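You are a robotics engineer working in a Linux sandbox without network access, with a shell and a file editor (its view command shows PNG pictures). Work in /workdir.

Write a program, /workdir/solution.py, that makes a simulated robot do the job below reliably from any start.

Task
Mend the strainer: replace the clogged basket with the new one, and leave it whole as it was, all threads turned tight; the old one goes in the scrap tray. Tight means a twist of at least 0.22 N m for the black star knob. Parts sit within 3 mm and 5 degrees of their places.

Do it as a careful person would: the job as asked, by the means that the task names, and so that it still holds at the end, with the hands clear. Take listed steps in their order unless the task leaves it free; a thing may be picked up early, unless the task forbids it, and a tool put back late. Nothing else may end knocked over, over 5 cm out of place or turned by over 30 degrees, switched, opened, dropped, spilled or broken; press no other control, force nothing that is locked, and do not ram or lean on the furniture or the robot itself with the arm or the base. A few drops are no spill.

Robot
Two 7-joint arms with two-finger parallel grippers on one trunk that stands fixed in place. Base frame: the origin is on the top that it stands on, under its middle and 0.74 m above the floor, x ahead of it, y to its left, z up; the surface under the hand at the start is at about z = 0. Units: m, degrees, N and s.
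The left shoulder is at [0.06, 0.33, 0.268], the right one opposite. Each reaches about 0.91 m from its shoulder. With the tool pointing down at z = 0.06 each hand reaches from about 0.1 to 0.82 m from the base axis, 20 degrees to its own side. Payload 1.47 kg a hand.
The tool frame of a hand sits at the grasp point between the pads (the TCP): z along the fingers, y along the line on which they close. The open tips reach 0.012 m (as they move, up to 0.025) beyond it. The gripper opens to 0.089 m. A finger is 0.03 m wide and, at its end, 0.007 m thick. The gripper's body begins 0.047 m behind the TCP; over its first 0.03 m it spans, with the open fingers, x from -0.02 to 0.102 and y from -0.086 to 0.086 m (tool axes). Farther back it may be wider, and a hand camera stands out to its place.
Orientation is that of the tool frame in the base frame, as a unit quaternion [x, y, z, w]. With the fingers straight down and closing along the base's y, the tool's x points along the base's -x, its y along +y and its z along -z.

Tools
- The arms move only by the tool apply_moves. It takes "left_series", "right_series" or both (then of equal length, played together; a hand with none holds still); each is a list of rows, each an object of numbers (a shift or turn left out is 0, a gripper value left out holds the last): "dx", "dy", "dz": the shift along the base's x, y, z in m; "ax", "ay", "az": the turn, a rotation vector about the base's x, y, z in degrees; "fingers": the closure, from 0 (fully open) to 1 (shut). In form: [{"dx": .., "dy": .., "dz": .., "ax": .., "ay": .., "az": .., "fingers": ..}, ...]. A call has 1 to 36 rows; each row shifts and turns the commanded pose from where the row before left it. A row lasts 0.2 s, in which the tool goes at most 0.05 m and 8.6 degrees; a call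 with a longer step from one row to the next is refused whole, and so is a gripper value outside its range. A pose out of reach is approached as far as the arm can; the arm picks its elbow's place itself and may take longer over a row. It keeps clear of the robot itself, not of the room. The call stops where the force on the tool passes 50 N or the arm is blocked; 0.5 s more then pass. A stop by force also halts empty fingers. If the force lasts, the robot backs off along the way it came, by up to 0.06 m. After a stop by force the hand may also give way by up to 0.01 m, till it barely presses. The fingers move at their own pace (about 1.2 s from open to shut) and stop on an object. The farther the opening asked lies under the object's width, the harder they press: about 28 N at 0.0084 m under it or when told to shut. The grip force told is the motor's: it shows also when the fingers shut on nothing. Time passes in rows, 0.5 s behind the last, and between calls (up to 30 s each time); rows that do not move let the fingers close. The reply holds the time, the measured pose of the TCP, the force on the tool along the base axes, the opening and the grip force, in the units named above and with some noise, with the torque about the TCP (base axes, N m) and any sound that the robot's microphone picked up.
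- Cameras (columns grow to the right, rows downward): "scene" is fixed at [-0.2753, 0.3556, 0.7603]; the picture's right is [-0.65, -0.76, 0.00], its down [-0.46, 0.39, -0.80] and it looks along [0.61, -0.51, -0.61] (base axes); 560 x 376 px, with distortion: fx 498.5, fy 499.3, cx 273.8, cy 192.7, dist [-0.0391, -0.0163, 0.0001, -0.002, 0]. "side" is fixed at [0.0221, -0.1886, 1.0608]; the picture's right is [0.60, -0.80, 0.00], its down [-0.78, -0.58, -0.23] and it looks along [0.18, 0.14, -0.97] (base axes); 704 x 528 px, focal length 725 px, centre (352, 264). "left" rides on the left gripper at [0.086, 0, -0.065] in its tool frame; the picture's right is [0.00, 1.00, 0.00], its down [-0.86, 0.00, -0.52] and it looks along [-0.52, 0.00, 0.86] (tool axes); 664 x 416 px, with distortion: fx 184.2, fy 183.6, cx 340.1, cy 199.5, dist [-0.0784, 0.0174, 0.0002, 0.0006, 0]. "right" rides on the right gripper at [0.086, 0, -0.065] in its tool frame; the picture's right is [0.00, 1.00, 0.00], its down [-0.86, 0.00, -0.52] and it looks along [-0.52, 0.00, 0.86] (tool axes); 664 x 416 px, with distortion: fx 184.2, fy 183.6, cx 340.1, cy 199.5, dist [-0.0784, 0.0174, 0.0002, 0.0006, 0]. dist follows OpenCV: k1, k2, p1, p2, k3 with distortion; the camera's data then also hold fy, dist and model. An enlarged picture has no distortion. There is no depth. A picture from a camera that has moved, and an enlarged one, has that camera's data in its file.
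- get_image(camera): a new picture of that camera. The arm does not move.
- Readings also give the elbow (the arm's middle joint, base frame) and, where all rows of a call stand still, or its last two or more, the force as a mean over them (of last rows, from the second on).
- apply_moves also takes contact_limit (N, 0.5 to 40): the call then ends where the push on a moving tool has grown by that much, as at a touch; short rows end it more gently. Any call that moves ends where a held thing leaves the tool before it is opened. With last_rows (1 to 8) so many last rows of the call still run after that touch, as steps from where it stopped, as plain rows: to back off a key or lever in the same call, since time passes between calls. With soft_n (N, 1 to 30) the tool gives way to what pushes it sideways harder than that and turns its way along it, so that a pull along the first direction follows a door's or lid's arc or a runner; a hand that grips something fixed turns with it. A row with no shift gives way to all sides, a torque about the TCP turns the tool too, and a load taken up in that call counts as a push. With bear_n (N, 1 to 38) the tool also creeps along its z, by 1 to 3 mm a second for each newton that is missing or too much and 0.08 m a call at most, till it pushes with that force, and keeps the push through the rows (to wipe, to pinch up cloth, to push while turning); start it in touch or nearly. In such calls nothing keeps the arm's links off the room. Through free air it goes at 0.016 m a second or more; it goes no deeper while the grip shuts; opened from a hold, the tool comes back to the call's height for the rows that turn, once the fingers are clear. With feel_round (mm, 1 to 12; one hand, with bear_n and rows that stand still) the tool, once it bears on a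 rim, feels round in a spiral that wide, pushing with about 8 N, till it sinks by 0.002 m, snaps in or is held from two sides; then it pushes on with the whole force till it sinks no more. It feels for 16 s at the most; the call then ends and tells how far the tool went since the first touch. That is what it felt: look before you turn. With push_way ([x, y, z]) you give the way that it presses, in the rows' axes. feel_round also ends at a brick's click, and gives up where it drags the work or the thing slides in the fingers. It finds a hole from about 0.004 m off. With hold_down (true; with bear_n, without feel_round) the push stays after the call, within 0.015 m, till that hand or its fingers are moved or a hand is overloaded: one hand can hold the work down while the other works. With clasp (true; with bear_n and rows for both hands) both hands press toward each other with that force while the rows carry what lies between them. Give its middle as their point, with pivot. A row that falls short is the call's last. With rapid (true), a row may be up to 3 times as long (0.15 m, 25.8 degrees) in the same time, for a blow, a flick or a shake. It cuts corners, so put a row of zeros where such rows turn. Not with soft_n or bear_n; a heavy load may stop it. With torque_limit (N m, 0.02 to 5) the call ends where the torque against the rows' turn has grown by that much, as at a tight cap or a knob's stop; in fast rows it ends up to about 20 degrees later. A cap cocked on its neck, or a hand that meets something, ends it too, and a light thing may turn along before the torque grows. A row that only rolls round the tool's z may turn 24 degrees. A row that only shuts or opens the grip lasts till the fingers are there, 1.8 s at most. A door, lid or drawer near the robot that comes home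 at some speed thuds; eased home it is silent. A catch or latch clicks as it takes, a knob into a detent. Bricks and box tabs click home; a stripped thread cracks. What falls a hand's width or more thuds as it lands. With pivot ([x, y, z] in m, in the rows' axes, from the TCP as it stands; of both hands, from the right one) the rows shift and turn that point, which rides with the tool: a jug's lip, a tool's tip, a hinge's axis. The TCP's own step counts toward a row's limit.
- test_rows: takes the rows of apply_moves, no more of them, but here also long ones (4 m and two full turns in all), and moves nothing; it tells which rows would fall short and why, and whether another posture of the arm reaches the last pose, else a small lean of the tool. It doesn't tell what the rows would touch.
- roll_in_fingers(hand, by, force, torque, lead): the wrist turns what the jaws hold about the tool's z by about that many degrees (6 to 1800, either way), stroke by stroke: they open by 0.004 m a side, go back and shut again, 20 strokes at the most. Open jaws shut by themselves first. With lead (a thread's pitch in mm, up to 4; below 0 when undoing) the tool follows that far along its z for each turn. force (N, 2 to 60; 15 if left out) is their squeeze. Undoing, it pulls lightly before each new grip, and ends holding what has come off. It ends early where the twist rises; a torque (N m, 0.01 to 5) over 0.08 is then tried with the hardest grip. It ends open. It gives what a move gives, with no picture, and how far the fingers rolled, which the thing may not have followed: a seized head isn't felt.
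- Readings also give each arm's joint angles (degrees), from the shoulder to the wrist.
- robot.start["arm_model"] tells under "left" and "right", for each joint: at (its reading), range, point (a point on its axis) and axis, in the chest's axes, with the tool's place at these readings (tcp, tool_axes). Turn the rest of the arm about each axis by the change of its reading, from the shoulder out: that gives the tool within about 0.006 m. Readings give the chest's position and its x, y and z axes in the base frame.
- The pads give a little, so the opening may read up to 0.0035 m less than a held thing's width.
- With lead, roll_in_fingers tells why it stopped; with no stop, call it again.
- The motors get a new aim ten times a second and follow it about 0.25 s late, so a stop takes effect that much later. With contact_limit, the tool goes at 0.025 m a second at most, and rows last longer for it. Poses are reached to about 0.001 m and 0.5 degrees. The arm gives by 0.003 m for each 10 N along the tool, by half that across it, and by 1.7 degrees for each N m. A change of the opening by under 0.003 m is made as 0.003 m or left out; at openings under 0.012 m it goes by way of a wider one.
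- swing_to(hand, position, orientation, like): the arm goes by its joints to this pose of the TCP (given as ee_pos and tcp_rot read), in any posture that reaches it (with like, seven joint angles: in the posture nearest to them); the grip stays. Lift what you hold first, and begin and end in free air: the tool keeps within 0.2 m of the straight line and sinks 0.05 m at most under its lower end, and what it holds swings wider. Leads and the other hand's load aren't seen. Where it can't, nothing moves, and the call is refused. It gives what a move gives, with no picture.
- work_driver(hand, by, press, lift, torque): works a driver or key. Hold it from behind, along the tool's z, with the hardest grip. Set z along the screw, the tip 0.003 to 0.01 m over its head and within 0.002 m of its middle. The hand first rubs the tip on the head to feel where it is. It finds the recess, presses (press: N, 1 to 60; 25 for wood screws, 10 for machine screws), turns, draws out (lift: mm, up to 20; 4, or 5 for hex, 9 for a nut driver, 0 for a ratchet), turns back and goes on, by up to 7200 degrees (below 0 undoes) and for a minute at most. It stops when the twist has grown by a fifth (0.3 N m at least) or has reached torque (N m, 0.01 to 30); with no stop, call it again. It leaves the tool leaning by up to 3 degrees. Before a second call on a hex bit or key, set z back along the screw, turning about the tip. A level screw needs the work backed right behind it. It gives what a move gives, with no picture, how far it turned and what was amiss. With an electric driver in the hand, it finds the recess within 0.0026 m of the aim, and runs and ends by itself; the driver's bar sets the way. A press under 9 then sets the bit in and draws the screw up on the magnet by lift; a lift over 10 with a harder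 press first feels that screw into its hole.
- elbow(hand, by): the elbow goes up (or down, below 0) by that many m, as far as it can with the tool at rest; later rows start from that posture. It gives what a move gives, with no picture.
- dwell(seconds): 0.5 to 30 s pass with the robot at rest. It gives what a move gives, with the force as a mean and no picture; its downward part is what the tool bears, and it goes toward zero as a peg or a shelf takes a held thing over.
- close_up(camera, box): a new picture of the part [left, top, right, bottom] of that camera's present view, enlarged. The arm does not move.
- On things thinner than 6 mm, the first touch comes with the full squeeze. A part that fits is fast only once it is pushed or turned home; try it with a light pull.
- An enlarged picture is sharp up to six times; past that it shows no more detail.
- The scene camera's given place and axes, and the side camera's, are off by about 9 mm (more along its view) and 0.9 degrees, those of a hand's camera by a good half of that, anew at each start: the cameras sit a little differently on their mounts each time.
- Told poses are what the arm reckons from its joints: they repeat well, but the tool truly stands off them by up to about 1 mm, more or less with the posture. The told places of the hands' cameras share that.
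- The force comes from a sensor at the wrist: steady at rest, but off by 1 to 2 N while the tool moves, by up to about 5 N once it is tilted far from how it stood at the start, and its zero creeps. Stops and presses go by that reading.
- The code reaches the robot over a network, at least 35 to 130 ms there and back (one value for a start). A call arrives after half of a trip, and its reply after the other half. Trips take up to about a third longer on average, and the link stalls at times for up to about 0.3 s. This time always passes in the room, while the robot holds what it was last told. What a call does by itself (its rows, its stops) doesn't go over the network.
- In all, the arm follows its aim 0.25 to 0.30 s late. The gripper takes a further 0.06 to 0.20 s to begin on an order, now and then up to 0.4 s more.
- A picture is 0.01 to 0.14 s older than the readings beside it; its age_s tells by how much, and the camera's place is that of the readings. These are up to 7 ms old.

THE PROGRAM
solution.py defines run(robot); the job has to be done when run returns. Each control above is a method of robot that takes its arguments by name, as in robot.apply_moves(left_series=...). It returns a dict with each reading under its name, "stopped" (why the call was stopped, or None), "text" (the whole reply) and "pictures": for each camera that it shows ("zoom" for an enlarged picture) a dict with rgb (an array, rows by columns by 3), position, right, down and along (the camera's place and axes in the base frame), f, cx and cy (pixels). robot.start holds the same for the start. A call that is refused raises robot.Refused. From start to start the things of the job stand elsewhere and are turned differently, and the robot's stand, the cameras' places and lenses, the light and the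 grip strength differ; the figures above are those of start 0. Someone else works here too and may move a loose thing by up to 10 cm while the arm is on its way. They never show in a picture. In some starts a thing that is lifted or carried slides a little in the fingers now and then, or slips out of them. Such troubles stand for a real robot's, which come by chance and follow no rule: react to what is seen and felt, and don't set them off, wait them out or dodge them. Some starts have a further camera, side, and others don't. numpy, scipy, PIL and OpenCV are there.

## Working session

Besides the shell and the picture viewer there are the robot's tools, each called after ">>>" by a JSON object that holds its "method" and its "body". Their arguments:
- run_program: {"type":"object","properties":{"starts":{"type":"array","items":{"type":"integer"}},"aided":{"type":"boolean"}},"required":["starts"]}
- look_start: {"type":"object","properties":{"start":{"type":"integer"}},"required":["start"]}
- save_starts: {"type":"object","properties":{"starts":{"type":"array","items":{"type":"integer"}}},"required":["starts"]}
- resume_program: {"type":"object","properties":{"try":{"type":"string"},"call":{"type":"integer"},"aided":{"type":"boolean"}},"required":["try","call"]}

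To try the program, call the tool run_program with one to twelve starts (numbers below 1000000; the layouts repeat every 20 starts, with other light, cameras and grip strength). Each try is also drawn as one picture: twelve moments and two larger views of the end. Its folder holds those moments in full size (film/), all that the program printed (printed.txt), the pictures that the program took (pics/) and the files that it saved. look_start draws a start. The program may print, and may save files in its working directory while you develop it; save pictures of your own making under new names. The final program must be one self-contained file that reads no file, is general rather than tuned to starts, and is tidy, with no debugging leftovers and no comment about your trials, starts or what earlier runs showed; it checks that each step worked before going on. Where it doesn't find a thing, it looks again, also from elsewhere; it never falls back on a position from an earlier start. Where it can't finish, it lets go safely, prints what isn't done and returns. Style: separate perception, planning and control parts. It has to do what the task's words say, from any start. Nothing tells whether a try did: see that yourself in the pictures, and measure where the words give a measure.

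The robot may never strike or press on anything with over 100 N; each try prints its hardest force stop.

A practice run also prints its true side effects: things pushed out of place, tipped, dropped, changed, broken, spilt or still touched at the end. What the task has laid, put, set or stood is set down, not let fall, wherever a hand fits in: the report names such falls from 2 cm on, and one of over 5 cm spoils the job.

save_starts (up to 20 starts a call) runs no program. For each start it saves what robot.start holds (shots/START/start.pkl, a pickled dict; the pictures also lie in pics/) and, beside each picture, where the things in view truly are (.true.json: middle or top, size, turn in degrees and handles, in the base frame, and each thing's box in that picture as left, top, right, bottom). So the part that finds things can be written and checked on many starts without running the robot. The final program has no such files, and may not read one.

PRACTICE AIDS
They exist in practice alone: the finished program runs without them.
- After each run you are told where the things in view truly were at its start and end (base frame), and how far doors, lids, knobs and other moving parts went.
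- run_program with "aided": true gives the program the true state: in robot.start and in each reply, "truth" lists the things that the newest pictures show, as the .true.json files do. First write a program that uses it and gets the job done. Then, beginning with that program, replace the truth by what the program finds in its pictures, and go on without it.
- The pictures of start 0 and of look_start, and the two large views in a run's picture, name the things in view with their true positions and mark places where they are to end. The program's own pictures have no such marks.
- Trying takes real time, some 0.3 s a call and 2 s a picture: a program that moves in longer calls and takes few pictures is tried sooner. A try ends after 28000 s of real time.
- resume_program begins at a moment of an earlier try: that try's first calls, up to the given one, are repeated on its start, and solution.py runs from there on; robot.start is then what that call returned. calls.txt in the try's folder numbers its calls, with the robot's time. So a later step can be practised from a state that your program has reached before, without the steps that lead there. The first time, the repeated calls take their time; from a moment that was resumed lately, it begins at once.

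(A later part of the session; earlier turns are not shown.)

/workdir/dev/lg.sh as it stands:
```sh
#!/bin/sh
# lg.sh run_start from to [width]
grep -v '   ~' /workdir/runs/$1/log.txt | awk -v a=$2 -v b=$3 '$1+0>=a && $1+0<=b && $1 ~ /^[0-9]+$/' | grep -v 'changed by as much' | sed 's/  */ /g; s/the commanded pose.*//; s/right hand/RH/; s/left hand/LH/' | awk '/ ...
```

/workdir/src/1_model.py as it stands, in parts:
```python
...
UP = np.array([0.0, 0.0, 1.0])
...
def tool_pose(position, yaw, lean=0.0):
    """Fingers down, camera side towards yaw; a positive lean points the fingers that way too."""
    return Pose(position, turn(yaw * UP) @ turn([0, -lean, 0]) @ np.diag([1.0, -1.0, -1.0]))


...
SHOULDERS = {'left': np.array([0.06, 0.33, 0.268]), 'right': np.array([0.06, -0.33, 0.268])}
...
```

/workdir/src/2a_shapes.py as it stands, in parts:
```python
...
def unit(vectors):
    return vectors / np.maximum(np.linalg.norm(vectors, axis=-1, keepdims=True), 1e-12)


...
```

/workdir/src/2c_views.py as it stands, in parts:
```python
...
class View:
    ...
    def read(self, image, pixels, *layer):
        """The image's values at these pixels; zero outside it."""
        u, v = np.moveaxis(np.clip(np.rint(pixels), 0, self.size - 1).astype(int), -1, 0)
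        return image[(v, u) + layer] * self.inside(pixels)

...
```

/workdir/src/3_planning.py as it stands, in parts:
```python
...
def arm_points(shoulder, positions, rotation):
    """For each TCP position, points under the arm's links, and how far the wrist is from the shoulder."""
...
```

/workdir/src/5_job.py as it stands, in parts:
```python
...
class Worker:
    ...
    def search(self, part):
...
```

View /workdir/runs/021_start306/film.png

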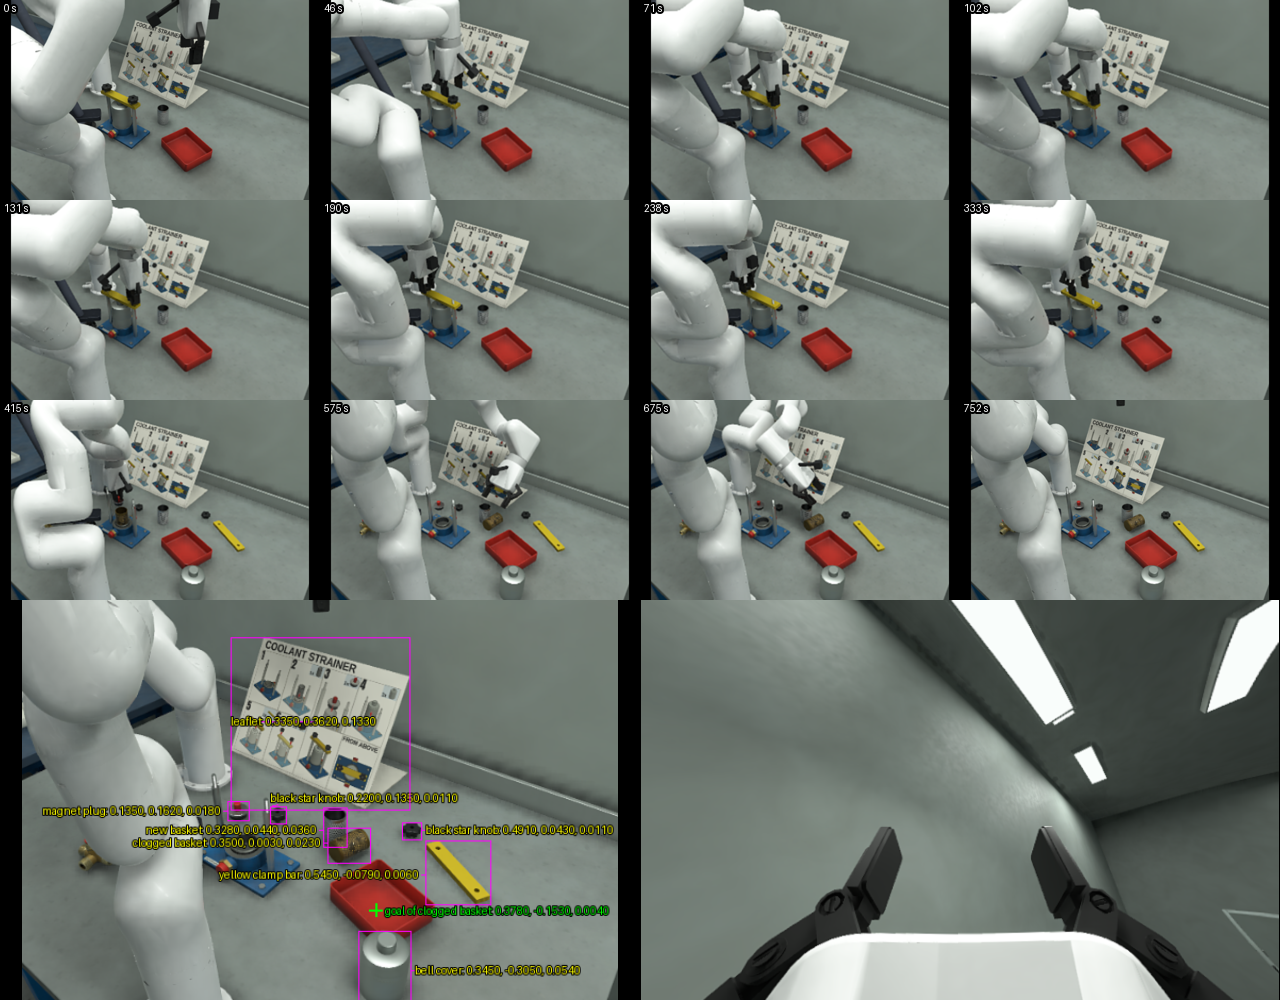

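```bash
cd /workdir; dev/lg.sh 021_start306 265 500 170 | head -150
```

```text
 265 426.1 rest plug 0.72 [0.1339 0.1622 0. ] yaw -60 tilt 0 err [-1.1 0.2 -0.5] ttilt 0
 265 426.1 scrap clogged basket
 265 426.1 fetch clogged basket TrayGoal
 265 426.1 grips right 0.2s [(0.2, 0, 0), (0.6, 90, 0), (2.4, 180, 0)]
 269 432.0 at right [0.1481 0.0062 0.1915] yaw 0 lean 0 cost 0.2 j -15 -7 57 e -0
 270 432.0 rest old basket 0.73 [0.1474 0.007 0.03 ] yaw 135 tilt 0 err [-0.6 0. 0. ] ttilt 0
 270 432.0 grips right 0.2s [(0.2, 0, 0), (0.6, 90, 0), (2.4, 180, 0)]
 274 435.7 at right [0.1474 0.0071 0.1615] yaw 0 lean 0 cost 0.2 j -16 -7 51 e -0
 275 439.7 felt False dz -0.7 [ 0.4 0.3 -0.2]
 276 439.7 rest old basket 0.70 [0.1475 0.0069 0.0301] yaw 135 tilt 0 err [-0.5 -0.1 0.1] ttilt 0
 277 442.0 gap 0.0443
 277 442.0 set_down TrayGoal
 279 446.4 . apply_moves stopped in row 19 (RH): the held thing left the tool; 
 279 446.4 !! Lost the clogged basket was not where it should be
 284 451.8 search clogged basket
 287 455.2 at right [ 0.2683 -0.0428 0.2998] yaw 54 lean -0 cost 0.0 j -33 -16 78 e -1
 288 455.2 new [[0.343, 0.014], [0.43, -0.236], [0.488, 0.03]] truth [([0.343, 0.013, 0.023], 90)]
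 288 455.2 cand old basket 0.2s [(0.32, [0.396, -0.137], 0), (0.26, [0.389, -0.118], 0), (0.18, [0.355, -0.148], 0)]
 291 459.8 at right [0.3433 0.0139 0.3001] yaw -20 lean 0 cost 0.1 j -30 -4 75 e -0
 296 466.3 at right [0.343 0.0136 0.3005] yaw 121 lean -0 cost 0.1 j -42 -7 75 e -0
 297 466.3 identify old basket 1s 0.64 [ 0.3143 -0.0096 0.0222] yaw 129 tilt 90 err [-0.7 0. -0.9] ttilt 90
 297 466.3 fetch clogged basket TrayGoal
 297 466.3 grips right 0.2s [(11.0, 39, -15), (11.5, 39, -30), (18.4, 39, 0)]
 299 471.8 at right [0.3435 0.014 0.1237] yaw 39 lean -15 cost 11.0 j -44 16 67 e -1
 300 471.8 rest old basket 0.85 [ 0.3141 -0.0101 0.0212] yaw 128 tilt 90 err [-0.9 -0.5 -1.6] ttilt 90
 300 471.8 grips right 0.2s [(11.0, 39, -15), (11.5, 39, -30), (18.4, 39, 0)]
 304 475.2 at right [0.3436 0.0133 0.1182] yaw 39 lean -15 cost 11.0 j -44 17 67 e -1
 305 480.4 felt True dz 9.2 [0.5 0.7 1. ]
 306 480.4 rest old basket 0.38 [ 0.3142 -0.0096 0.0222] yaw 128 tilt 90 err [-0.8 -0. -0.6] ttilt 90
 306 480.4 !! Setback the hand met something on its way to the clogged basket
 310 484.5 fetch clogged basket TrayGoal
 310 484.5 grips left 0.2s [(15.0, -141, 45), (16.1, 39, -15), (16.7, 39, -30)]
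 310 484.5 go_home
 314 489.9 at right [0.3433 0.0137 0.4195] yaw 39 lean -15 cost 0.0 j -48 12 115 e -0
 317 498.7 calibrate
 320 506.2 at left [0.1476 0.0073 0.3002] yaw 145 lean -0 cost 1.2 j 6 3 76 e -0
 326 512.8 at left [0.1467 0.0069 0.2999] yaw -75 lean 0 cost 0.4 j 29 16 79 e -1
 332 518.5 at left [0.1471 0.0076 0.2997] yaw 35 lean 0 cost 0.2 j 45 30 87 e -5
 334 518.5 calib 0.63 [0.1492 0.0058 0. ] yaw 134 tilt 0 [ 3.4 1.1 15.1] err [-395.8 84.8 152. ] ttilt 0
 338 528.1 at left [0.346 0.0148 0.1179] yaw -141 lean 45 cost 15.0 j -28 50 74 e 0
 339 528.1 rest old basket 0.73 [ 0.3166 -0.0113 0.0207] yaw 127 tilt 89 err [ 1.8 -1.9 -1.8] ttilt 90
 339 528.1 grips left 0.2s [(13.5, -142, 45), (15.7, 38, -30), (15.7, 38, -15)]
 343 531.5 at left [0.3481 0.0134 0.1179] yaw -142 lean 45 cost 13.5 j -28 50 75 e 0
 344 534.6 felt True dz 53.4 [-0.6 0.7 -0.1]
 345 534.6 rest old basket 0.71 [ 0.3162 -0.011 0.0204] yaw 126 tilt 89 err [ 1.4 -1.7 -1.9] ttilt 90
 345 534.6 !! Setback the hand met something on its way to the clogged basket
 349 538.6 fetch clogged basket TrayGoal
 349 538.6 grips left 0.2s [(15.7, 38, -30), (15.7, 38, -15), (17.4, -142, 45)]
 353 546.9 at left [0.3472 0.0132 0.1191] yaw 38 lean -30 cost 15.7 j -9 35 59 e 0
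 354 546.9 rest old basket 0.82 [ 0.3154 -0.0112 0.0211] yaw 127 tilt 90 err [ 0.7 -2. -1.6] ttilt 90
 354 546.9 grips left 0.2s [(15.5, 38, -30), (15.7, 38, -15), (17.5, -142, 45)]
 358 550.4 at left [0.3466 0.0128 0.1201] yaw 38 lean -30 cost 15.5 j -9 35 59 e 0
 359 553.9 felt True dz 47.3 [-0.1 0.5 0. ]
 360 553.9 rest old basket 0.72 [ 0.3163 -0.0116 0.022 ] yaw 126 tilt 90 err [ 1.2 -1.2 -0.8] ttilt 90
 360 553.9 !! Setback the hand met something on its way to the clogged basket
 364 557.9 fetch clogged basket TrayGoal
 364 557.9 grips left 0.2s [(17.6, -144, 45), (19.5, 36, -30), (19.7, 36, -15)]
 368 566.2 at left [0.3483 0.0132 0.1187] yaw -144 lean 45 cost 17.6 j -25 48 76 e 0
 369 566.2 rest old basket 0.74 [ 0.3168 -0.0118 0.0212] yaw 126 tilt 90 err [ 1.7 -1.3 -1.6] ttilt 90
 369 566.2 grips left 0.2s [(17.6, -143, 45), (19.6, 37, -30), (19.8, 37, -15)]
 373 569.7 at left [0.3492 0.012 0.1185] yaw -144 lean 45 cost 17.6 j -24 48 76 e 0
 374 572.7 felt True dz 53.8 [-0.2 0.9 0.1]
 375 572.7 rest old basket 0.71 [ 0.3168 -0.0115 0.0205] yaw 124 tilt 89 err [ 1.1 -1.4 -1.8] ttilt 90
 375 572.7 !! Setback the hand met something on its way to the clogged basket
 378 576.0 fetch clogged basket TrayGoal
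 378 576.0 grips left 0.3s [(19.6, 36, -30), (19.7, 36, -15), (21.5, -144, 45)]
 382 584.5 at left [0.3495 0.0119 0.1185] yaw 36 lean -30 cost 19.6 j -12 35 60 e 0
 383 584.5 rest old basket 0.81 [ 0.3163 -0.0118 0.021 ] yaw 125 tilt 89 err [ 0.6 -1.9 -1.7] ttilt 90
 383 584.5 grips left 0.3s [(19.6, 35, -30), (19.7, 35, -15), (21.4, -145, 45)]
 385 586.4 at left [0.3479 0.0107 0.1195] yaw 36 lean -30 cost 19.6 j -12 35 60 e 0
 386 589.9 felt True dz 45.5 [-0.1 1. -0.1]
 387 589.9 rest old basket 0.68 [ 0.3168 -0.012 0.022 ] yaw 123 tilt 90 err [ 0.6 -1.8 -0.8] ttilt 90
 387 589.9 !! Setback the hand met something on its way to the clogged basket
 391 594.0 fetch clogged basket TrayGoal
 391 594.0 grips left 0.3s [(21.0, -146, 45), (21.2, -146, -30), (21.9, -146, -15)]
 395 602.5 at left [0.3498 0.0101 0.1183] yaw -146 lean 45 cost 21.0 j -21 46 76 e 0
 396 602.5 rest old basket 0.72 [ 0.3173 -0.0126 0.0212] yaw 123 tilt 90 err [ 1.1 -2.4 -1.6] ttilt 90
 396 602.5 grips left 0.3s [(21.1, -146, 45), (21.3, -146, -30), (22.0, -146, -15)]
 398 604.4 at left [0.3505 0.0101 0.1191] yaw -146 lean 45 cost 21.1 j -21 46 76 e 0
 399 607.6 felt True dz 51.4 [0.3 0.7 1. ]
 400 607.6 rest old basket 0.70 [ 0.3176 -0.0123 0.0207] yaw 121 tilt 89 err [ 1.7 -1.6 -1.6] ttilt 90
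 400 607.6 !! Setback the hand met something on its way to the clogged basket
 402 610.1 fetch clogged basket TrayGoal
 402 610.1 grips left 0.3s [(21.4, -147, -30), (22.1, -147, -15), (23.5, 33, -30)]
 406 615.6 at left [0.3459 0.0059 0.1487] yaw -147 lean -30 cost 21.4 j -9 -37 55 e 0
 407 615.6 rest old basket 0.64 [ 0.3168 -0.0097 0.0195] yaw 119 tilt 88 err [ 1.3 0.4 -2.4] ttilt 90
 407 615.6 grips left 0.3s [(20.3, -148, -30), (22.2, -148, -15), (23.3, 32, 45)]
 411 619.1 at left [0.3451 0.0085 0.1492] yaw -148 lean -30 cost 20.3 j -9 -37 55 e 0
 412 624.0 felt True dz 46.5 [-0.1 0.6 -0.5]
 413 624.0 rest old basket 0.59 [ 0.3191 -0.0093 0.0194] yaw 118 tilt 88 err [ 2.8 1.5 -2.3] ttilt 90
 413 624.0 !! Setback the hand met something on its way to the clogged basket
 417 628.1 fetch clogged basket TrayGoal
 417 628.1 grips left 0.3s [(23.3, 32, 45), (23.4, 32, -15), (23.5, 32, -30)]
 421 636.9 at left [0.3464 0.0073 0.1179] yaw 32 lean 45 cost 23.3 j 11 -54 62 e 0
 422 636.9 rest old basket 0.71 [ 0.3172 -0.0107 0.02 ] yaw 120 tilt 89 err [ 0.6 0.5 -2.1] ttilt 90
 422 636.9 grips left 0.3s [(23.5, 32, -30), (23.6, 32, -15), (23.9, 32, 45)]
 426 642.1 at left [0.3501 0.0104 0.1195] yaw 32 lean -30 cost 23.5 j 2 31 61 e 0
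 427 645.8 felt True dz 42.0 [-0.1 0.6 0.1]
 428 645.8 rest old basket 0.47 [ 0.3152 -0.0114 0.0196] yaw 115 tilt 89 err [-0.8 -1.9 -2.6] ttilt 90
 428 645.8 !! Setback the hand met something on its way to the clogged basket
 432 649.9 fetch clogged basket TrayGoal
 432 649.9 grips left 0.3s [(23.5, 27, 45), (24.6, -153, 45), (24.6, 27, 60)]
 436 655.5 at left [0.3434 0.0034 0.1335] yaw 27 lean 45 cost 23.5 j 14 -55 62 e 0
 437 655.5 rest old basket 0.66 [ 0.3177 -0.0116 0.0198] yaw 118 tilt 89 err [ 0.8 -0.5 -2.3] ttilt 90
 437 655.5 grips left 0.3s [(23.3, 30, 45), (24.6, 30, 60), (24.7, -150, 45)]
 441 659.0 at left [0.3457 0.0049 0.1185] yaw 30 lean 45 cost 23.3 j 13 -55 63 e 0
 442 662.2 felt True dz 51.9 [0. 1. 0.1]
 443 662.2 rest old basket 0.64 [ 0.3181 -0.012 0.0202] yaw 117 tilt 89 err [ 1.4 -0.3 -1.9] ttilt 90
 443 662.2 !! Setback the hand met something on its way to the clogged basket
 447 666.3 fetch clogged basket TrayGoal
 447 666.3 grips left 0.3s [(24.6, -151, 45), (25.3, -151, -15), (25.6, -151, -30)]
 449 672.2 . apply_moves stopped in row 11 (LH): the arm was blocked (forearm on something outside); 
 449 672.2 !! Setback stopped in row 11 (LH): the arm was blocked (forearm on something outside); 
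 453 676.2 fetch clogged basket TrayGoal
 453 676.2 grips left 0.3s [(24.6, -151, 45), (25.3, -151, -15), (25.6, -151, -30)]
 453 676.2 go_home
 457 681.1 at left [0.3532 0.0031 0.42 ] yaw -31 lean 46 cost 0.0 j 140 -79 86 e -10
 460 692.4 at left [0.3533 0.0081 0.1187] yaw -150 lean 45 cost 24.6 j 8 36 74 e 0
 461 692.4 rest old basket 0.74 [ 0.3185 -0.0135 0.0203] yaw 118 tilt 89 err [ 1.7 -1.6 -2. ] ttilt 90
 461 692.4 grips left 0.3s [(24.9, -150, 45), (25.7, -150, -15), (25.8, -150, -30)]
 465 695.9 at left [0.3532 0.007 0.1186] yaw -150 lean 45 cost 24.9 j 8 37 74 e 0
 466 699.1 felt True dz 51.9 [0.3 0.9 0.1]
 467 699.1 rest old basket 0.71 [ 0.3186 -0.0132 0.0202] yaw 117 tilt 89 err [ 1.1 -1.8 -2. ] ttilt 90
 467 699.1 !! Setback the hand met something on its way to the clogged basket
 471 703.2 fetch clogged basket TrayGoal
 471 703.2 grips left 0.3s [(25.9, -151, -30), (26.5, -151, -15), (27.4, 29, 45)]
 474 708.0 at left [0.3475 0.0031 0.1739] yaw -151 lean -30 cost 25.9 j 18 -36 56 e 0
 475 708.0 rest old basket 0.65 [ 0.3183 -0.0114 0.0196] yaw 115 tilt 88 err [ 1. -0.3 -2.2] ttilt 90
 475 708.0 grips left 0.3s [(25.8, -152, -30), (26.4, -152, -15), (27.2, 28, 45)]
 479 711.5 at left [0.3471 0.0046 0.175 ] yaw -152 lean -30 cost 25.8 j 19 -36 56 e 0
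 480 717.8 felt True dz 47.0 [ 0.3 0.5 -0.1]
 481 717.8 rest old basket 0.62 [ 0.3215 -0.0129 0.0188] yaw 114 tilt 88 err [ 3.3 0.1 -2.6] ttilt 90
 481 717.8 !! Setback the hand met something on its way to the clogged basket
 485 721.9 fetch clogged basket TrayGoal
 485 721.9 grips left 0.4s [(27.0, 28, -15), (27.0, 28, -30), (27.6, 28, 45)]
 489 730.8 at left [0.3537 0.0049 0.1178] yaw 28 lean -15 cost 27.0 j 6 17 51 e 0
 490 730.8 rest old basket 0.82 [ 0.3177 -0.0144 0.0203] yaw 116 tilt 89 err [-0.4 -1.9 -2.3] ttilt 90
 490 730.8 grips left 0.3s [(27.5, 27, 45), (27.8, 27, -30), (28.3, 27, -15)]
 494 735.7 at left [0.3465 0.0009 0.1186] yaw 27 lean 45 cost 27.5 j 14 -57 61 e 0
 495 738.8 felt True dz 52.8 [ 0.3 0.8 -0.1]
 496 738.8 rest old basket 0.65 [ 0.3188 -0.0133 0.0201] yaw 115 tilt 89 err [ 0.8 0.1 -2. ] ttilt 90
 496 738.8 !! Setback the hand met something on its way to the clogged basket
 498 741.3 !! Trouble the hand met something on its way to the clogged basket
 498 741.3 withdraw
```

```bash
cd /workdir; dev/lg.sh 021_start304 305 375 150; echo; dev/lg.sh 021_start312 325 375 150
```

```text
 305 486.1 at right [0.2792 0.1086 0.0839] yaw 60 lean -0 cost 0.2 j 38 -18 43 e -1
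 306 486.1 rest plug 0.70 [0.2794 0.1086 0. ] yaw 45 tilt 0 err [-0.6 0.6 -0.5] ttilt 0
 306 486.1 grips right 0.1s [(0.2, 105, 0), (0.2, 60, 0), (0.2, 45, 0)]
 310 489.6 at right [0.2797 0.109 0.0846] yaw 60 lean -0 cost 0.2 j 38 -17 43 e -1
 311 492.4 felt False dz -0.1 [ 0.4 -0.5 0.6]
 312 492.4 rest plug 0.50 [0.2792 0.1085 0. ] yaw 45 tilt 0 err [-0.8 0.5 -0.5] ttilt 0
 313 494.1 gap 0.016
 313 494.1 set_down SeatGoal
 315 496.6 . apply_moves stopped in row 9 (RH): the held thing left the tool; 
 315 496.6 !! Lost the magnet plug was not where it should be
 320 502.0 search magnet plug
 324 506.0 at right [0.3443 0.0893 0.3011] yaw 56 lean 0 cost 0.0 j 39 -4 76 e -0
 325 506.0 new [[0.374, 0.053]] truth [([0.352, 0.082, 0.018], 0)]
 325 506.0 cand plug 0.2s [(0.69, [0.353, 0.082], 0), (0.19, [0.028, 0.024], 0), (0.11, [0.494, -0.119], 0)]
 327 509.8 at right [0.3736 0.0527 0.2999] yaw -19 lean -0 cost 0.1 j 33 -2 76 e -0
 330 514.8 at right [0.3738 0.0528 0.3003] yaw 121 lean -0 cost 0.1 j 36 -2 76 e -0
 331 514.8 identify plug 2s 0.95 [0.3519 0.0809 0. ] yaw -1 tilt 0 err [-0.1 -1.1 -0.5] ttilt 0
 331 514.8 fetch magnet plug SeatGoal
 331 514.8 grips right 0.1s [(1.0, 60, 0), (1.0, 75, 0), (1.7, 90, 0)]
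 335 521.2 at right [0.3525 0.0808 0.0846] yaw 75 lean 0 cost 1.0 j 30 -14 43 e -0
 336 521.2 rest plug 0.76 [0.3512 0.082 0. ] yaw -2 tilt 0 err [-0.8 -0. -0.5] ttilt 0
 336 521.2 grips right 0.1s [(0.8, 75, 0), (0.9, 60, 0), (1.6, 90, 0)]
 340 524.7 at right [0.3501 0.0812 0.0843] yaw 75 lean -0 cost 0.8 j 30 -14 44 e -0
 341 527.5 felt False dz -0.6 [ 0.6 -0.2 0.6]
 342 527.5 rest plug 0.48 [0.3512 0.0824 0. ] yaw -1 tilt 0 err [-0.8 0.4 -0.5] ttilt 0
 343 529.1 gap 0.016
 343 529.1 set_down SeatGoal
 347 535.7 at right [ 0.5006 -0.0099 0.1916] yaw 45 lean -1 cost 0.1 j 24 -8 62 e -0
 348 535.7 held plug 0.44 moved [0.1 0.5 0.2] lean -0.5 err [-0.3 0.5 -0.5] ttilt 0
 352 539.2 at right [ 0.4992 -0.0095 0.1921] yaw 46 lean -0 cost 0.1 j 24 -8 62 e -0
 353 543.5 felt True dz 4.0 [ 0.3 -0.3 1.1]
 353 543.5 let_go magnet plug
 358 548.3 at right [ 0.5013 -0.0105 0.1915] yaw 45 lean -1 cost 0.0 j 24 -8 63 e -0
 359 548.3 rest plug 0.79 [ 0.5022 -0.0105 0.088 ] yaw 45 tilt 0 err [ 0.2 0.5 -0.5] ttilt 0
 359 548.3 put_on bell cover
 359 548.3 fetch bell cover SeatGoal
 359 548.3 grips right 0.1s [(0.9, 150, 0), (0.9, 165, 0), (1.1, 120, 0)]
 363 555.4 at right [ 0.3212 -0.0319 0.1573] yaw 150 lean 0 cost 0.9 j 29 6 50 e -0
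 364 555.4 rest bell 0.53 [ 0.3212 -0.0317 0.0002] yaw 150 tilt 0 err [-0.8 0.3 0.2] ttilt 0
 364 555.4 grips right 0.1s [(0.9, 150, 0), (0.9, 165, 0), (1.1, 120, 0)]
 368 559.1 at right [ 0.3217 -0.0315 0.1241] yaw 150 lean 0 cost 0.9 j 30 4 44 e -0
 369 562.3 felt False dz -0.5 [ 0.3 -0.1 0.6]
 370 562.3 rest bell 0.40 [ 0.321 -0.0314 0.0003] yaw 151 tilt 0 err [-1. 0.6 0.3] ttilt 0
 371 564.7 gap 0.0696
 371 564.7 set_down SeatGoal
 373 570.0 at right [ 0.5005 -0.0102 0.2764] yaw 45 lean -0 cost 0.4 j 24 -6 75 e -0
 374 570.0 held bell 0.54 moved [0.6 1. 6.4] lean -0.0 err [0.5 0.4 0.2] ttilt 0

   [3 short: the arm is stretched]
 331 506.2 at right [0.6077 0.13 0.1178] yaw 105 lean 45 cost 4.5 j 49 3 47 e -3
 332 509.8 felt False dz 0.3 [-0.7 -0.3 0.1]
 333 509.8 rest new basket 0.46 [ 0.6065 0.1384 -0. ] yaw -0 tilt 0 err [ 1.5 0.4 -0. ] ttilt 0
 334 511.9 gap 0.0448
 334 511.9 set_down SeatGoal
 334 511.9 at right [0.6079 0.1301 0.0609] yaw 105 lean 45 NONE j 48 3 43 e -4
 334 511.9 set_down TableGoal
 339 523.1 at right [0.2832 0.141 0.0852] yaw 105 lean 45 cost 1.6 j 71 24 -2 e -6
 340 523.1 held new basket 0.46 moved [-0. 0.4 0. ] lean 45.1 err [0.5 0.1 0.2] ttilt 0
 340 523.1 go_home
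 344 529.8 at right [0.2832 0.1405 0.4199] yaw 105 lean 45 cost 0.0 j 128 14 46 e -2
 345 529.8 REFUSED swing_to it found no way there; nothing moved
 345 529.8 !! Setback the right arm could not swing: it found no way there; nothing moved
 348 533.0 set_down SeatGoal
 348 533.0 at right [0.2827 0.1405 0.4702] yaw 105 lean 45 NONE j 130 14 53 e -2
 348 533.0 set_down TableGoal
 352 540.0 at right [0.2825 0.1418 0.0863] yaw 105 lean 45 cost 1.6 j 71 25 -2 e -6
 353 540.0 held new basket 0.46 moved [-0.1 0.1 0.1] lean 45.1 err [0.8 0. 0.2] ttilt 0
 353 540.0 go_home
 357 546.7 at right [0.2833 0.1425 0.4205] yaw 105 lean 45 cost 0.0 j 129 16 46 e -2
 362 558.5 at right [ 0.4934 -0.2671 0.0851] yaw -15 lean 45 cost 1.7 j 91 -47 -36 e -12
 363 560.7 felt True dz 4.4 [-1. -1. 0.4]
 363 560.7 let_go new basket
 366 563.9 at right [ 0.4931 -0.2668 0.1188] yaw -15 lean 45 cost 0.0 j 82 -55 -28 e -9
 367 563.9 rest new basket 0.46 [ 0.5024 -0.2682 0.0002] yaw -16 tilt 0 err [1.4 0.8 0.2] ttilt 0
 367 563.9 fetch new basket SeatGoal
 367 563.9 grips right 0.1s [(0.1, 45, 0), (0.1, 60, 0), (0.1, 75, 0)]
 367 563.9 go_home
 371 569.4 at right [ 0.4935 -0.267 0.4202] yaw -15 lean 45 cost 0.0 j 6 -26 42 e -0
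```

```bash
cd /workdir; grep -h 'identify\|seated' runs/021_*/log.txt runs/017_*/log.txt | sed 's/  */ /g' | cut -c1-140; echo; grep -c spiral runs/021_*/log.txt; grep -c go_home runs/021_*/log.txt
```

```text
 419 657.3 identify bell 2s 0.62 [ 0.1022 -0.2177 0.0001] yaw -1 tilt 0 err [-0.8 -3.7 0.1] ttilt 0
 331 514.8 identify plug 2s 0.95 [0.3519 0.0809 0. ] yaw -1 tilt 0 err [-0.1 -1.1 -0.5] ttilt 0
 317 531.5 seated new basket 0.44 [0.3594 0.2043 0.0299] yaw 44 tilt 0 err [-0.6 -0.7 -0.1] ttilt 0
 297 466.3 identify old basket 1s 0.64 [ 0.3143 -0.0096 0.0222] yaw 129 tilt 90 err [-0.7 0. -0.9] ttilt 90
 231 373.6 seated bell 0.82 [ 0.3093 -0.0985 0.044 ] yaw 91 tilt 0 err [1.3 1.5 0. ] ttilt 0
 335 512.1 identify new basket 1s 0.61 [ 0.6645 -0.0405 0.0001] yaw -1 tilt 0 err [-0.5 -0.5 0.1] ttilt 0
 204 336.4 seated bar 0.87 [0.5004 0.01 0.1518] yaw 0 tilt 0 err [ 0.4 -0. -0.2] ttilt 0
 522 729.5 identify plug 2s 0.95 [ 0.0817 0.1213 -0. ] yaw 0 tilt 0 err [-0.3 -0.7 -0.5] ttilt 0
 243 426.5 identify bell 3s 0.38 [0.4049 0.0342 0.0403] yaw 12 tilt 88 err [-2.4 -0. 5.9] ttilt 90
 253 444.6 identify bell 3s 0.15 [ 0.3728 -0.5965 0.0402] yaw -165 tilt 90 err [ -61.7 -526.2 3.9] ttilt 90
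 273 475.3 identify bell 2s 0.69 [0.4062 0.0351 0.0361] yaw 15 tilt 90 err [-0.4 1.1 0.2] ttilt 90
 380 617.1 identify plug 2s 0.94 [ 0.4495 -0.2191 -0.0001] yaw -0 tilt 0 err [-0.5 0.9 -0.6] ttilt 0
 525 862.1 identify bell 2s 0.39 [ 0.5434 -0.4891 0.0356] yaw -151 tilt 90 err [-7.2 20.9 -0.3] ttilt 90
 542 884.9 identify bell 3s 0.66 [ 0.4961 -0.4159 0.0361] yaw 30 tilt 90 err [-0.6 0.5 0.1] ttilt 90
 888 1122.6 identify bar 2s 0.85 [0.4067 0.1798 0.0001] yaw 89 tilt 0 err [-2.3 -0.2 0.1] ttilt 0
 385 580.6 identify bar 4s 0.82 [ 0.2794 0.2094 -0.0001] yaw -3 tilt 0 err [ 0.4 -0.6 -0.1] ttilt 0
 492 692.3 identify plug 2s 0.93 [0.1554 0.1763 0.0001] yaw 1 tilt 0 err [ 0.4 -0.7 -0.4] ttilt 0
 522 725.0 identify plug 2s 0.91 [0.08 0.194 0.0002] yaw 1 tilt 0 err [ 1. -1. -0.3] ttilt 0
 508 735.0 seated new basket 0.42 [ 0.2119 -0.1015 0.0297] yaw 89 tilt 0 err [ 0.9 -0.5 -0.3] ttilt 0
 325 507.0 identify new basket 1s 0.41 [ 0.6288 0.0464 -0.0002] yaw -1 tilt 0 err [-1.2 1.4 -0.2] ttilt 0

runs/021_start300/log.txt:1
runs/021_start302/log.txt:1
runs/021_start304/log.txt:0
runs/021_start305/log.txt:2
runs/021_start306/log.txt:0
runs/021_start307/log.txt:0
runs/021_start309/log.txt:0
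runs/021_start311/log.txt:0
runs/021_start312/log.txt:1
runs/021_start313/log.txt:2
runs/021_start317/log.txt:0
runs/021_start319/log.txt:1
runs/021_start300/log.txt:5
runs/021_start302/log.txt:1
runs/021_start304/log.txt:1
runs/021_start305/log.txt:1
runs/021_start306/log.txt:3
runs/021_start307/log.txt:1
runs/021_start309/log.txt:4
runs/021_start311/log.txt:1
runs/021_start312/log.txt:4
runs/021_start313/log.txt:1
runs/021_start317/log.txt:1
runs/021_start319/log.txt:1
```

```bash
cd /workdir; cat > /tmp/c.py <<'E'
exec(open('/workdir/dev/sd.py').read())
import re
R=[]
for f in glob.glob('runs/021_*/log.txt'):
    for l in open(f):
        m=re.search(r' at (\w+) \[(.*?)\] yaw (\S+) lean (\S+) .* j (\S+) (\S+) (\S+) e (\S+)',l)
        if not m: continue
        side=m[1]; p=np.array(m[2].split(),float); t=tool_pose(p,float(m[3]),float(m[4]))
        L,st=arm_points(SHOULDERS[side],p[None],t.R); L=L[0]
        fore=unit(L[-1]-L[1]); rad=unit((L[-1]-SHOULDERS[side])*(1-UP)); n=np.cross(UP,rad)
        ang=np.degrees(np.arccos(fore@t.axis)); s=np.degrees(np.arctan2(np.cross(fore,t.axis)@n,fore@t.axis))
        R.append((ang,s,float(m[7]),float(m[6]),float(m[8]),float(m[4]),st[0]))
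R=np.array(R); v=np.abs(R[:,5])<3
print(np.polyfit(R[v,1],R[v,2],1), np.std(R[v,2]-R[v,1]))
print(np.unique(R[~v].round(0),axis=0)[:, :6])
print(R[v][np.argsort(R[v,2])[:15]].round(2))
E
OMP_NUM_THREADS=1 python3 /tmp/c.py
```

```text
[  1.004 -11.218] 2.785907384770393
[[ 15.   8.  40.  97.  -6. -30.]
 [ 22.  18.  42.  85.  -5. -30.]
 [ 22.  21.  14.  41.  -1.  45.]
 [ 24.  24.  16.  38.  -1.  45.]
 [ 24.  24.  16.  40.  -1.  45.]
 [ 25. -11. -28. -55.  -9.  45.]
 [ 28. -19. -36. -47. -12.  45.]
 [ 34.  25.  32.  66.  -0.  30.]
 [ 35.   3.  -2.  24.  -6.  45.]
 [ 35.   3.  -2.  25.  -6.  45.]
 [ 40.  40.  27.   3.   0.  30.]
 [ 40.  40.  28.   3.  -0.  31.]
 [ 41.  34.  61.  83.  -5. -30.]
 [ 41.  40.  54.  67.  -7. -15.]
 [ 41.  41.  28.   3.  -0.  30.]
 [ 44.  38.  63.  80.  -5. -30.]
 [ 45.  45.  45.  58.  -3.  30.]
 [ 45.  45.  45.  60.  -3.  30.]
 [ 46.  45.  45.  60.  -3.  30.]
 [ 52.  49.  86. -79. -10.  46.]
 [ 54.  35.  48.  66.   0.  45.]
 [ 54.  35.  48.  67.   0.  45.]
 [ 56.  54.  44.  21.   0. -15.]
 [ 56.  54.  44.  22.   0. -15.]
 [ 57.  53.  42. -26.  -0.  45.]
 [ 58.  52.  44. -36.  -0. -30.]
 [ 58.  53.  42.  30.  -1.  30.]
 [ 58.  53.  45. -36.  -0. -30.]
 [ 61.  60.  49.  20.  -0. -15.]
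 [ 61.  61.  49.   8.  -0. -15.]
 [ 61.  61.  52.  27.  -1.   9.]
 [ 62.  62.  52.  22.  -1.   8.]
 [ 63.  51.  43.   3.  -4.  45.]
 [ 64.  63.  51.  17.   0. -15.]
 [ 65.  61.  55. -37.   0. -30.]
 [ 66.  55.  61. -57.   0.  45.]
 [ 66.  60.  46.  14.  -2.  45.]
 [ 66.  60.  46.  16.  -2.  45.]
 [ 66.  62.  55. -37.   0. -30.]
 [ 66.  62.  56. -36.   0. -30.]
 [ 67.  57.  47.   3.  -3.  45.]
 [ 67.  58.  62. -55.   0.  45.]
 [ 67.  63.  56. -36.   0. -30.]
 [ 68.  59.  63. -55.   0.  45.]
 [ 69.  61.  62. -54.   0.  45.]
 [ 69.  66.  59.  35.   0. -30.]
 [ 70.  67.  60.  35.   0. -30.]
 [ 72.  70.  61.  31.   0. -30.]
 [ 73.  68.  53.  14.  -2.  45.]
 [ 74.  74.  62.   7.  -0. -15.]
 [ 75.  75.  62.   7.  -0. -15.]
 [ 76.  76.  78.  39.  -9. -30.]
 [ 77.  77.  67.  17.  -1. -15.]
 [ 78.  74.  74.  50.   0.  45.]
 [ 78.  78.  67.  16.  -1. -15.]
 [ 79.  75.  75.  50.   0.  45.]
 [ 80.  77.  76.  48.   0.  45.]
 [ 81.  79.  76.  46.   0.  45.]
 [ 84.  83.  74.  36.   0.  45.]
 [ 84.  83.  74.  37.   0.  45.]
 [ 85.  85.  73.   7.  -0.  45.]
 [ 87.  87.  75.  18.  -0.  45.]
 [ 91.  91.  90.  31.  -9. -30.]
 [ 91.  91.  91.  31.  -9. -30.]
 [ 94.  95.  82.  16.  -0.  45.]
 [ 98.  98.  86.   6.  -0.  45.]
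 [ 99.  99.  86.   5.  -0.  45.]
 [100. 102.  85. -23.  -1. -30.]
 [101. 105.  91. -42.  -0.  45.]
 [127. 127. 115.  12.  -0. -15.]
 [137. 137. 130.  21.  -1.  45.]
 [144. 144. 131.   2.  -2. -31.]]
[[40.73 40.73 28.    4.   -0.    0.    0.25]
 [40.66 40.66 28.    3.   -0.    0.    0.25]
 [40.62 40.62 28.    8.   -0.   -0.    0.25]
 [40.63 40.63 28.    7.   -0.    0.    0.24]
 [40.46 40.46 28.    8.   -0.    0.    0.25]
 [40.76 40.76 28.    8.   -0.    0.    0.25]
 [42.32 42.32 29.   -1.   -0.   -0.    0.3 ]
 [42.31 42.31 29.   -1.   -0.    0.    0.3 ]
 [41.99 41.99 29.   -1.   -0.    0.    0.3 ]
 [42.1  42.1  29.   -1.    0.    0.    0.3 ]
 [42.69 42.69 30.   -4.   -0.    0.    0.31]
 [42.68 42.68 30.   -2.   -0.    0.    0.31]
 [42.16 42.16 30.   -1.   -0.   -0.    0.3 ]
 [42.2  42.2  30.    0.   -0.   -0.    0.3 ]
 [42.37 42.37 30.   -2.   -0.    0.    0.31]]
```

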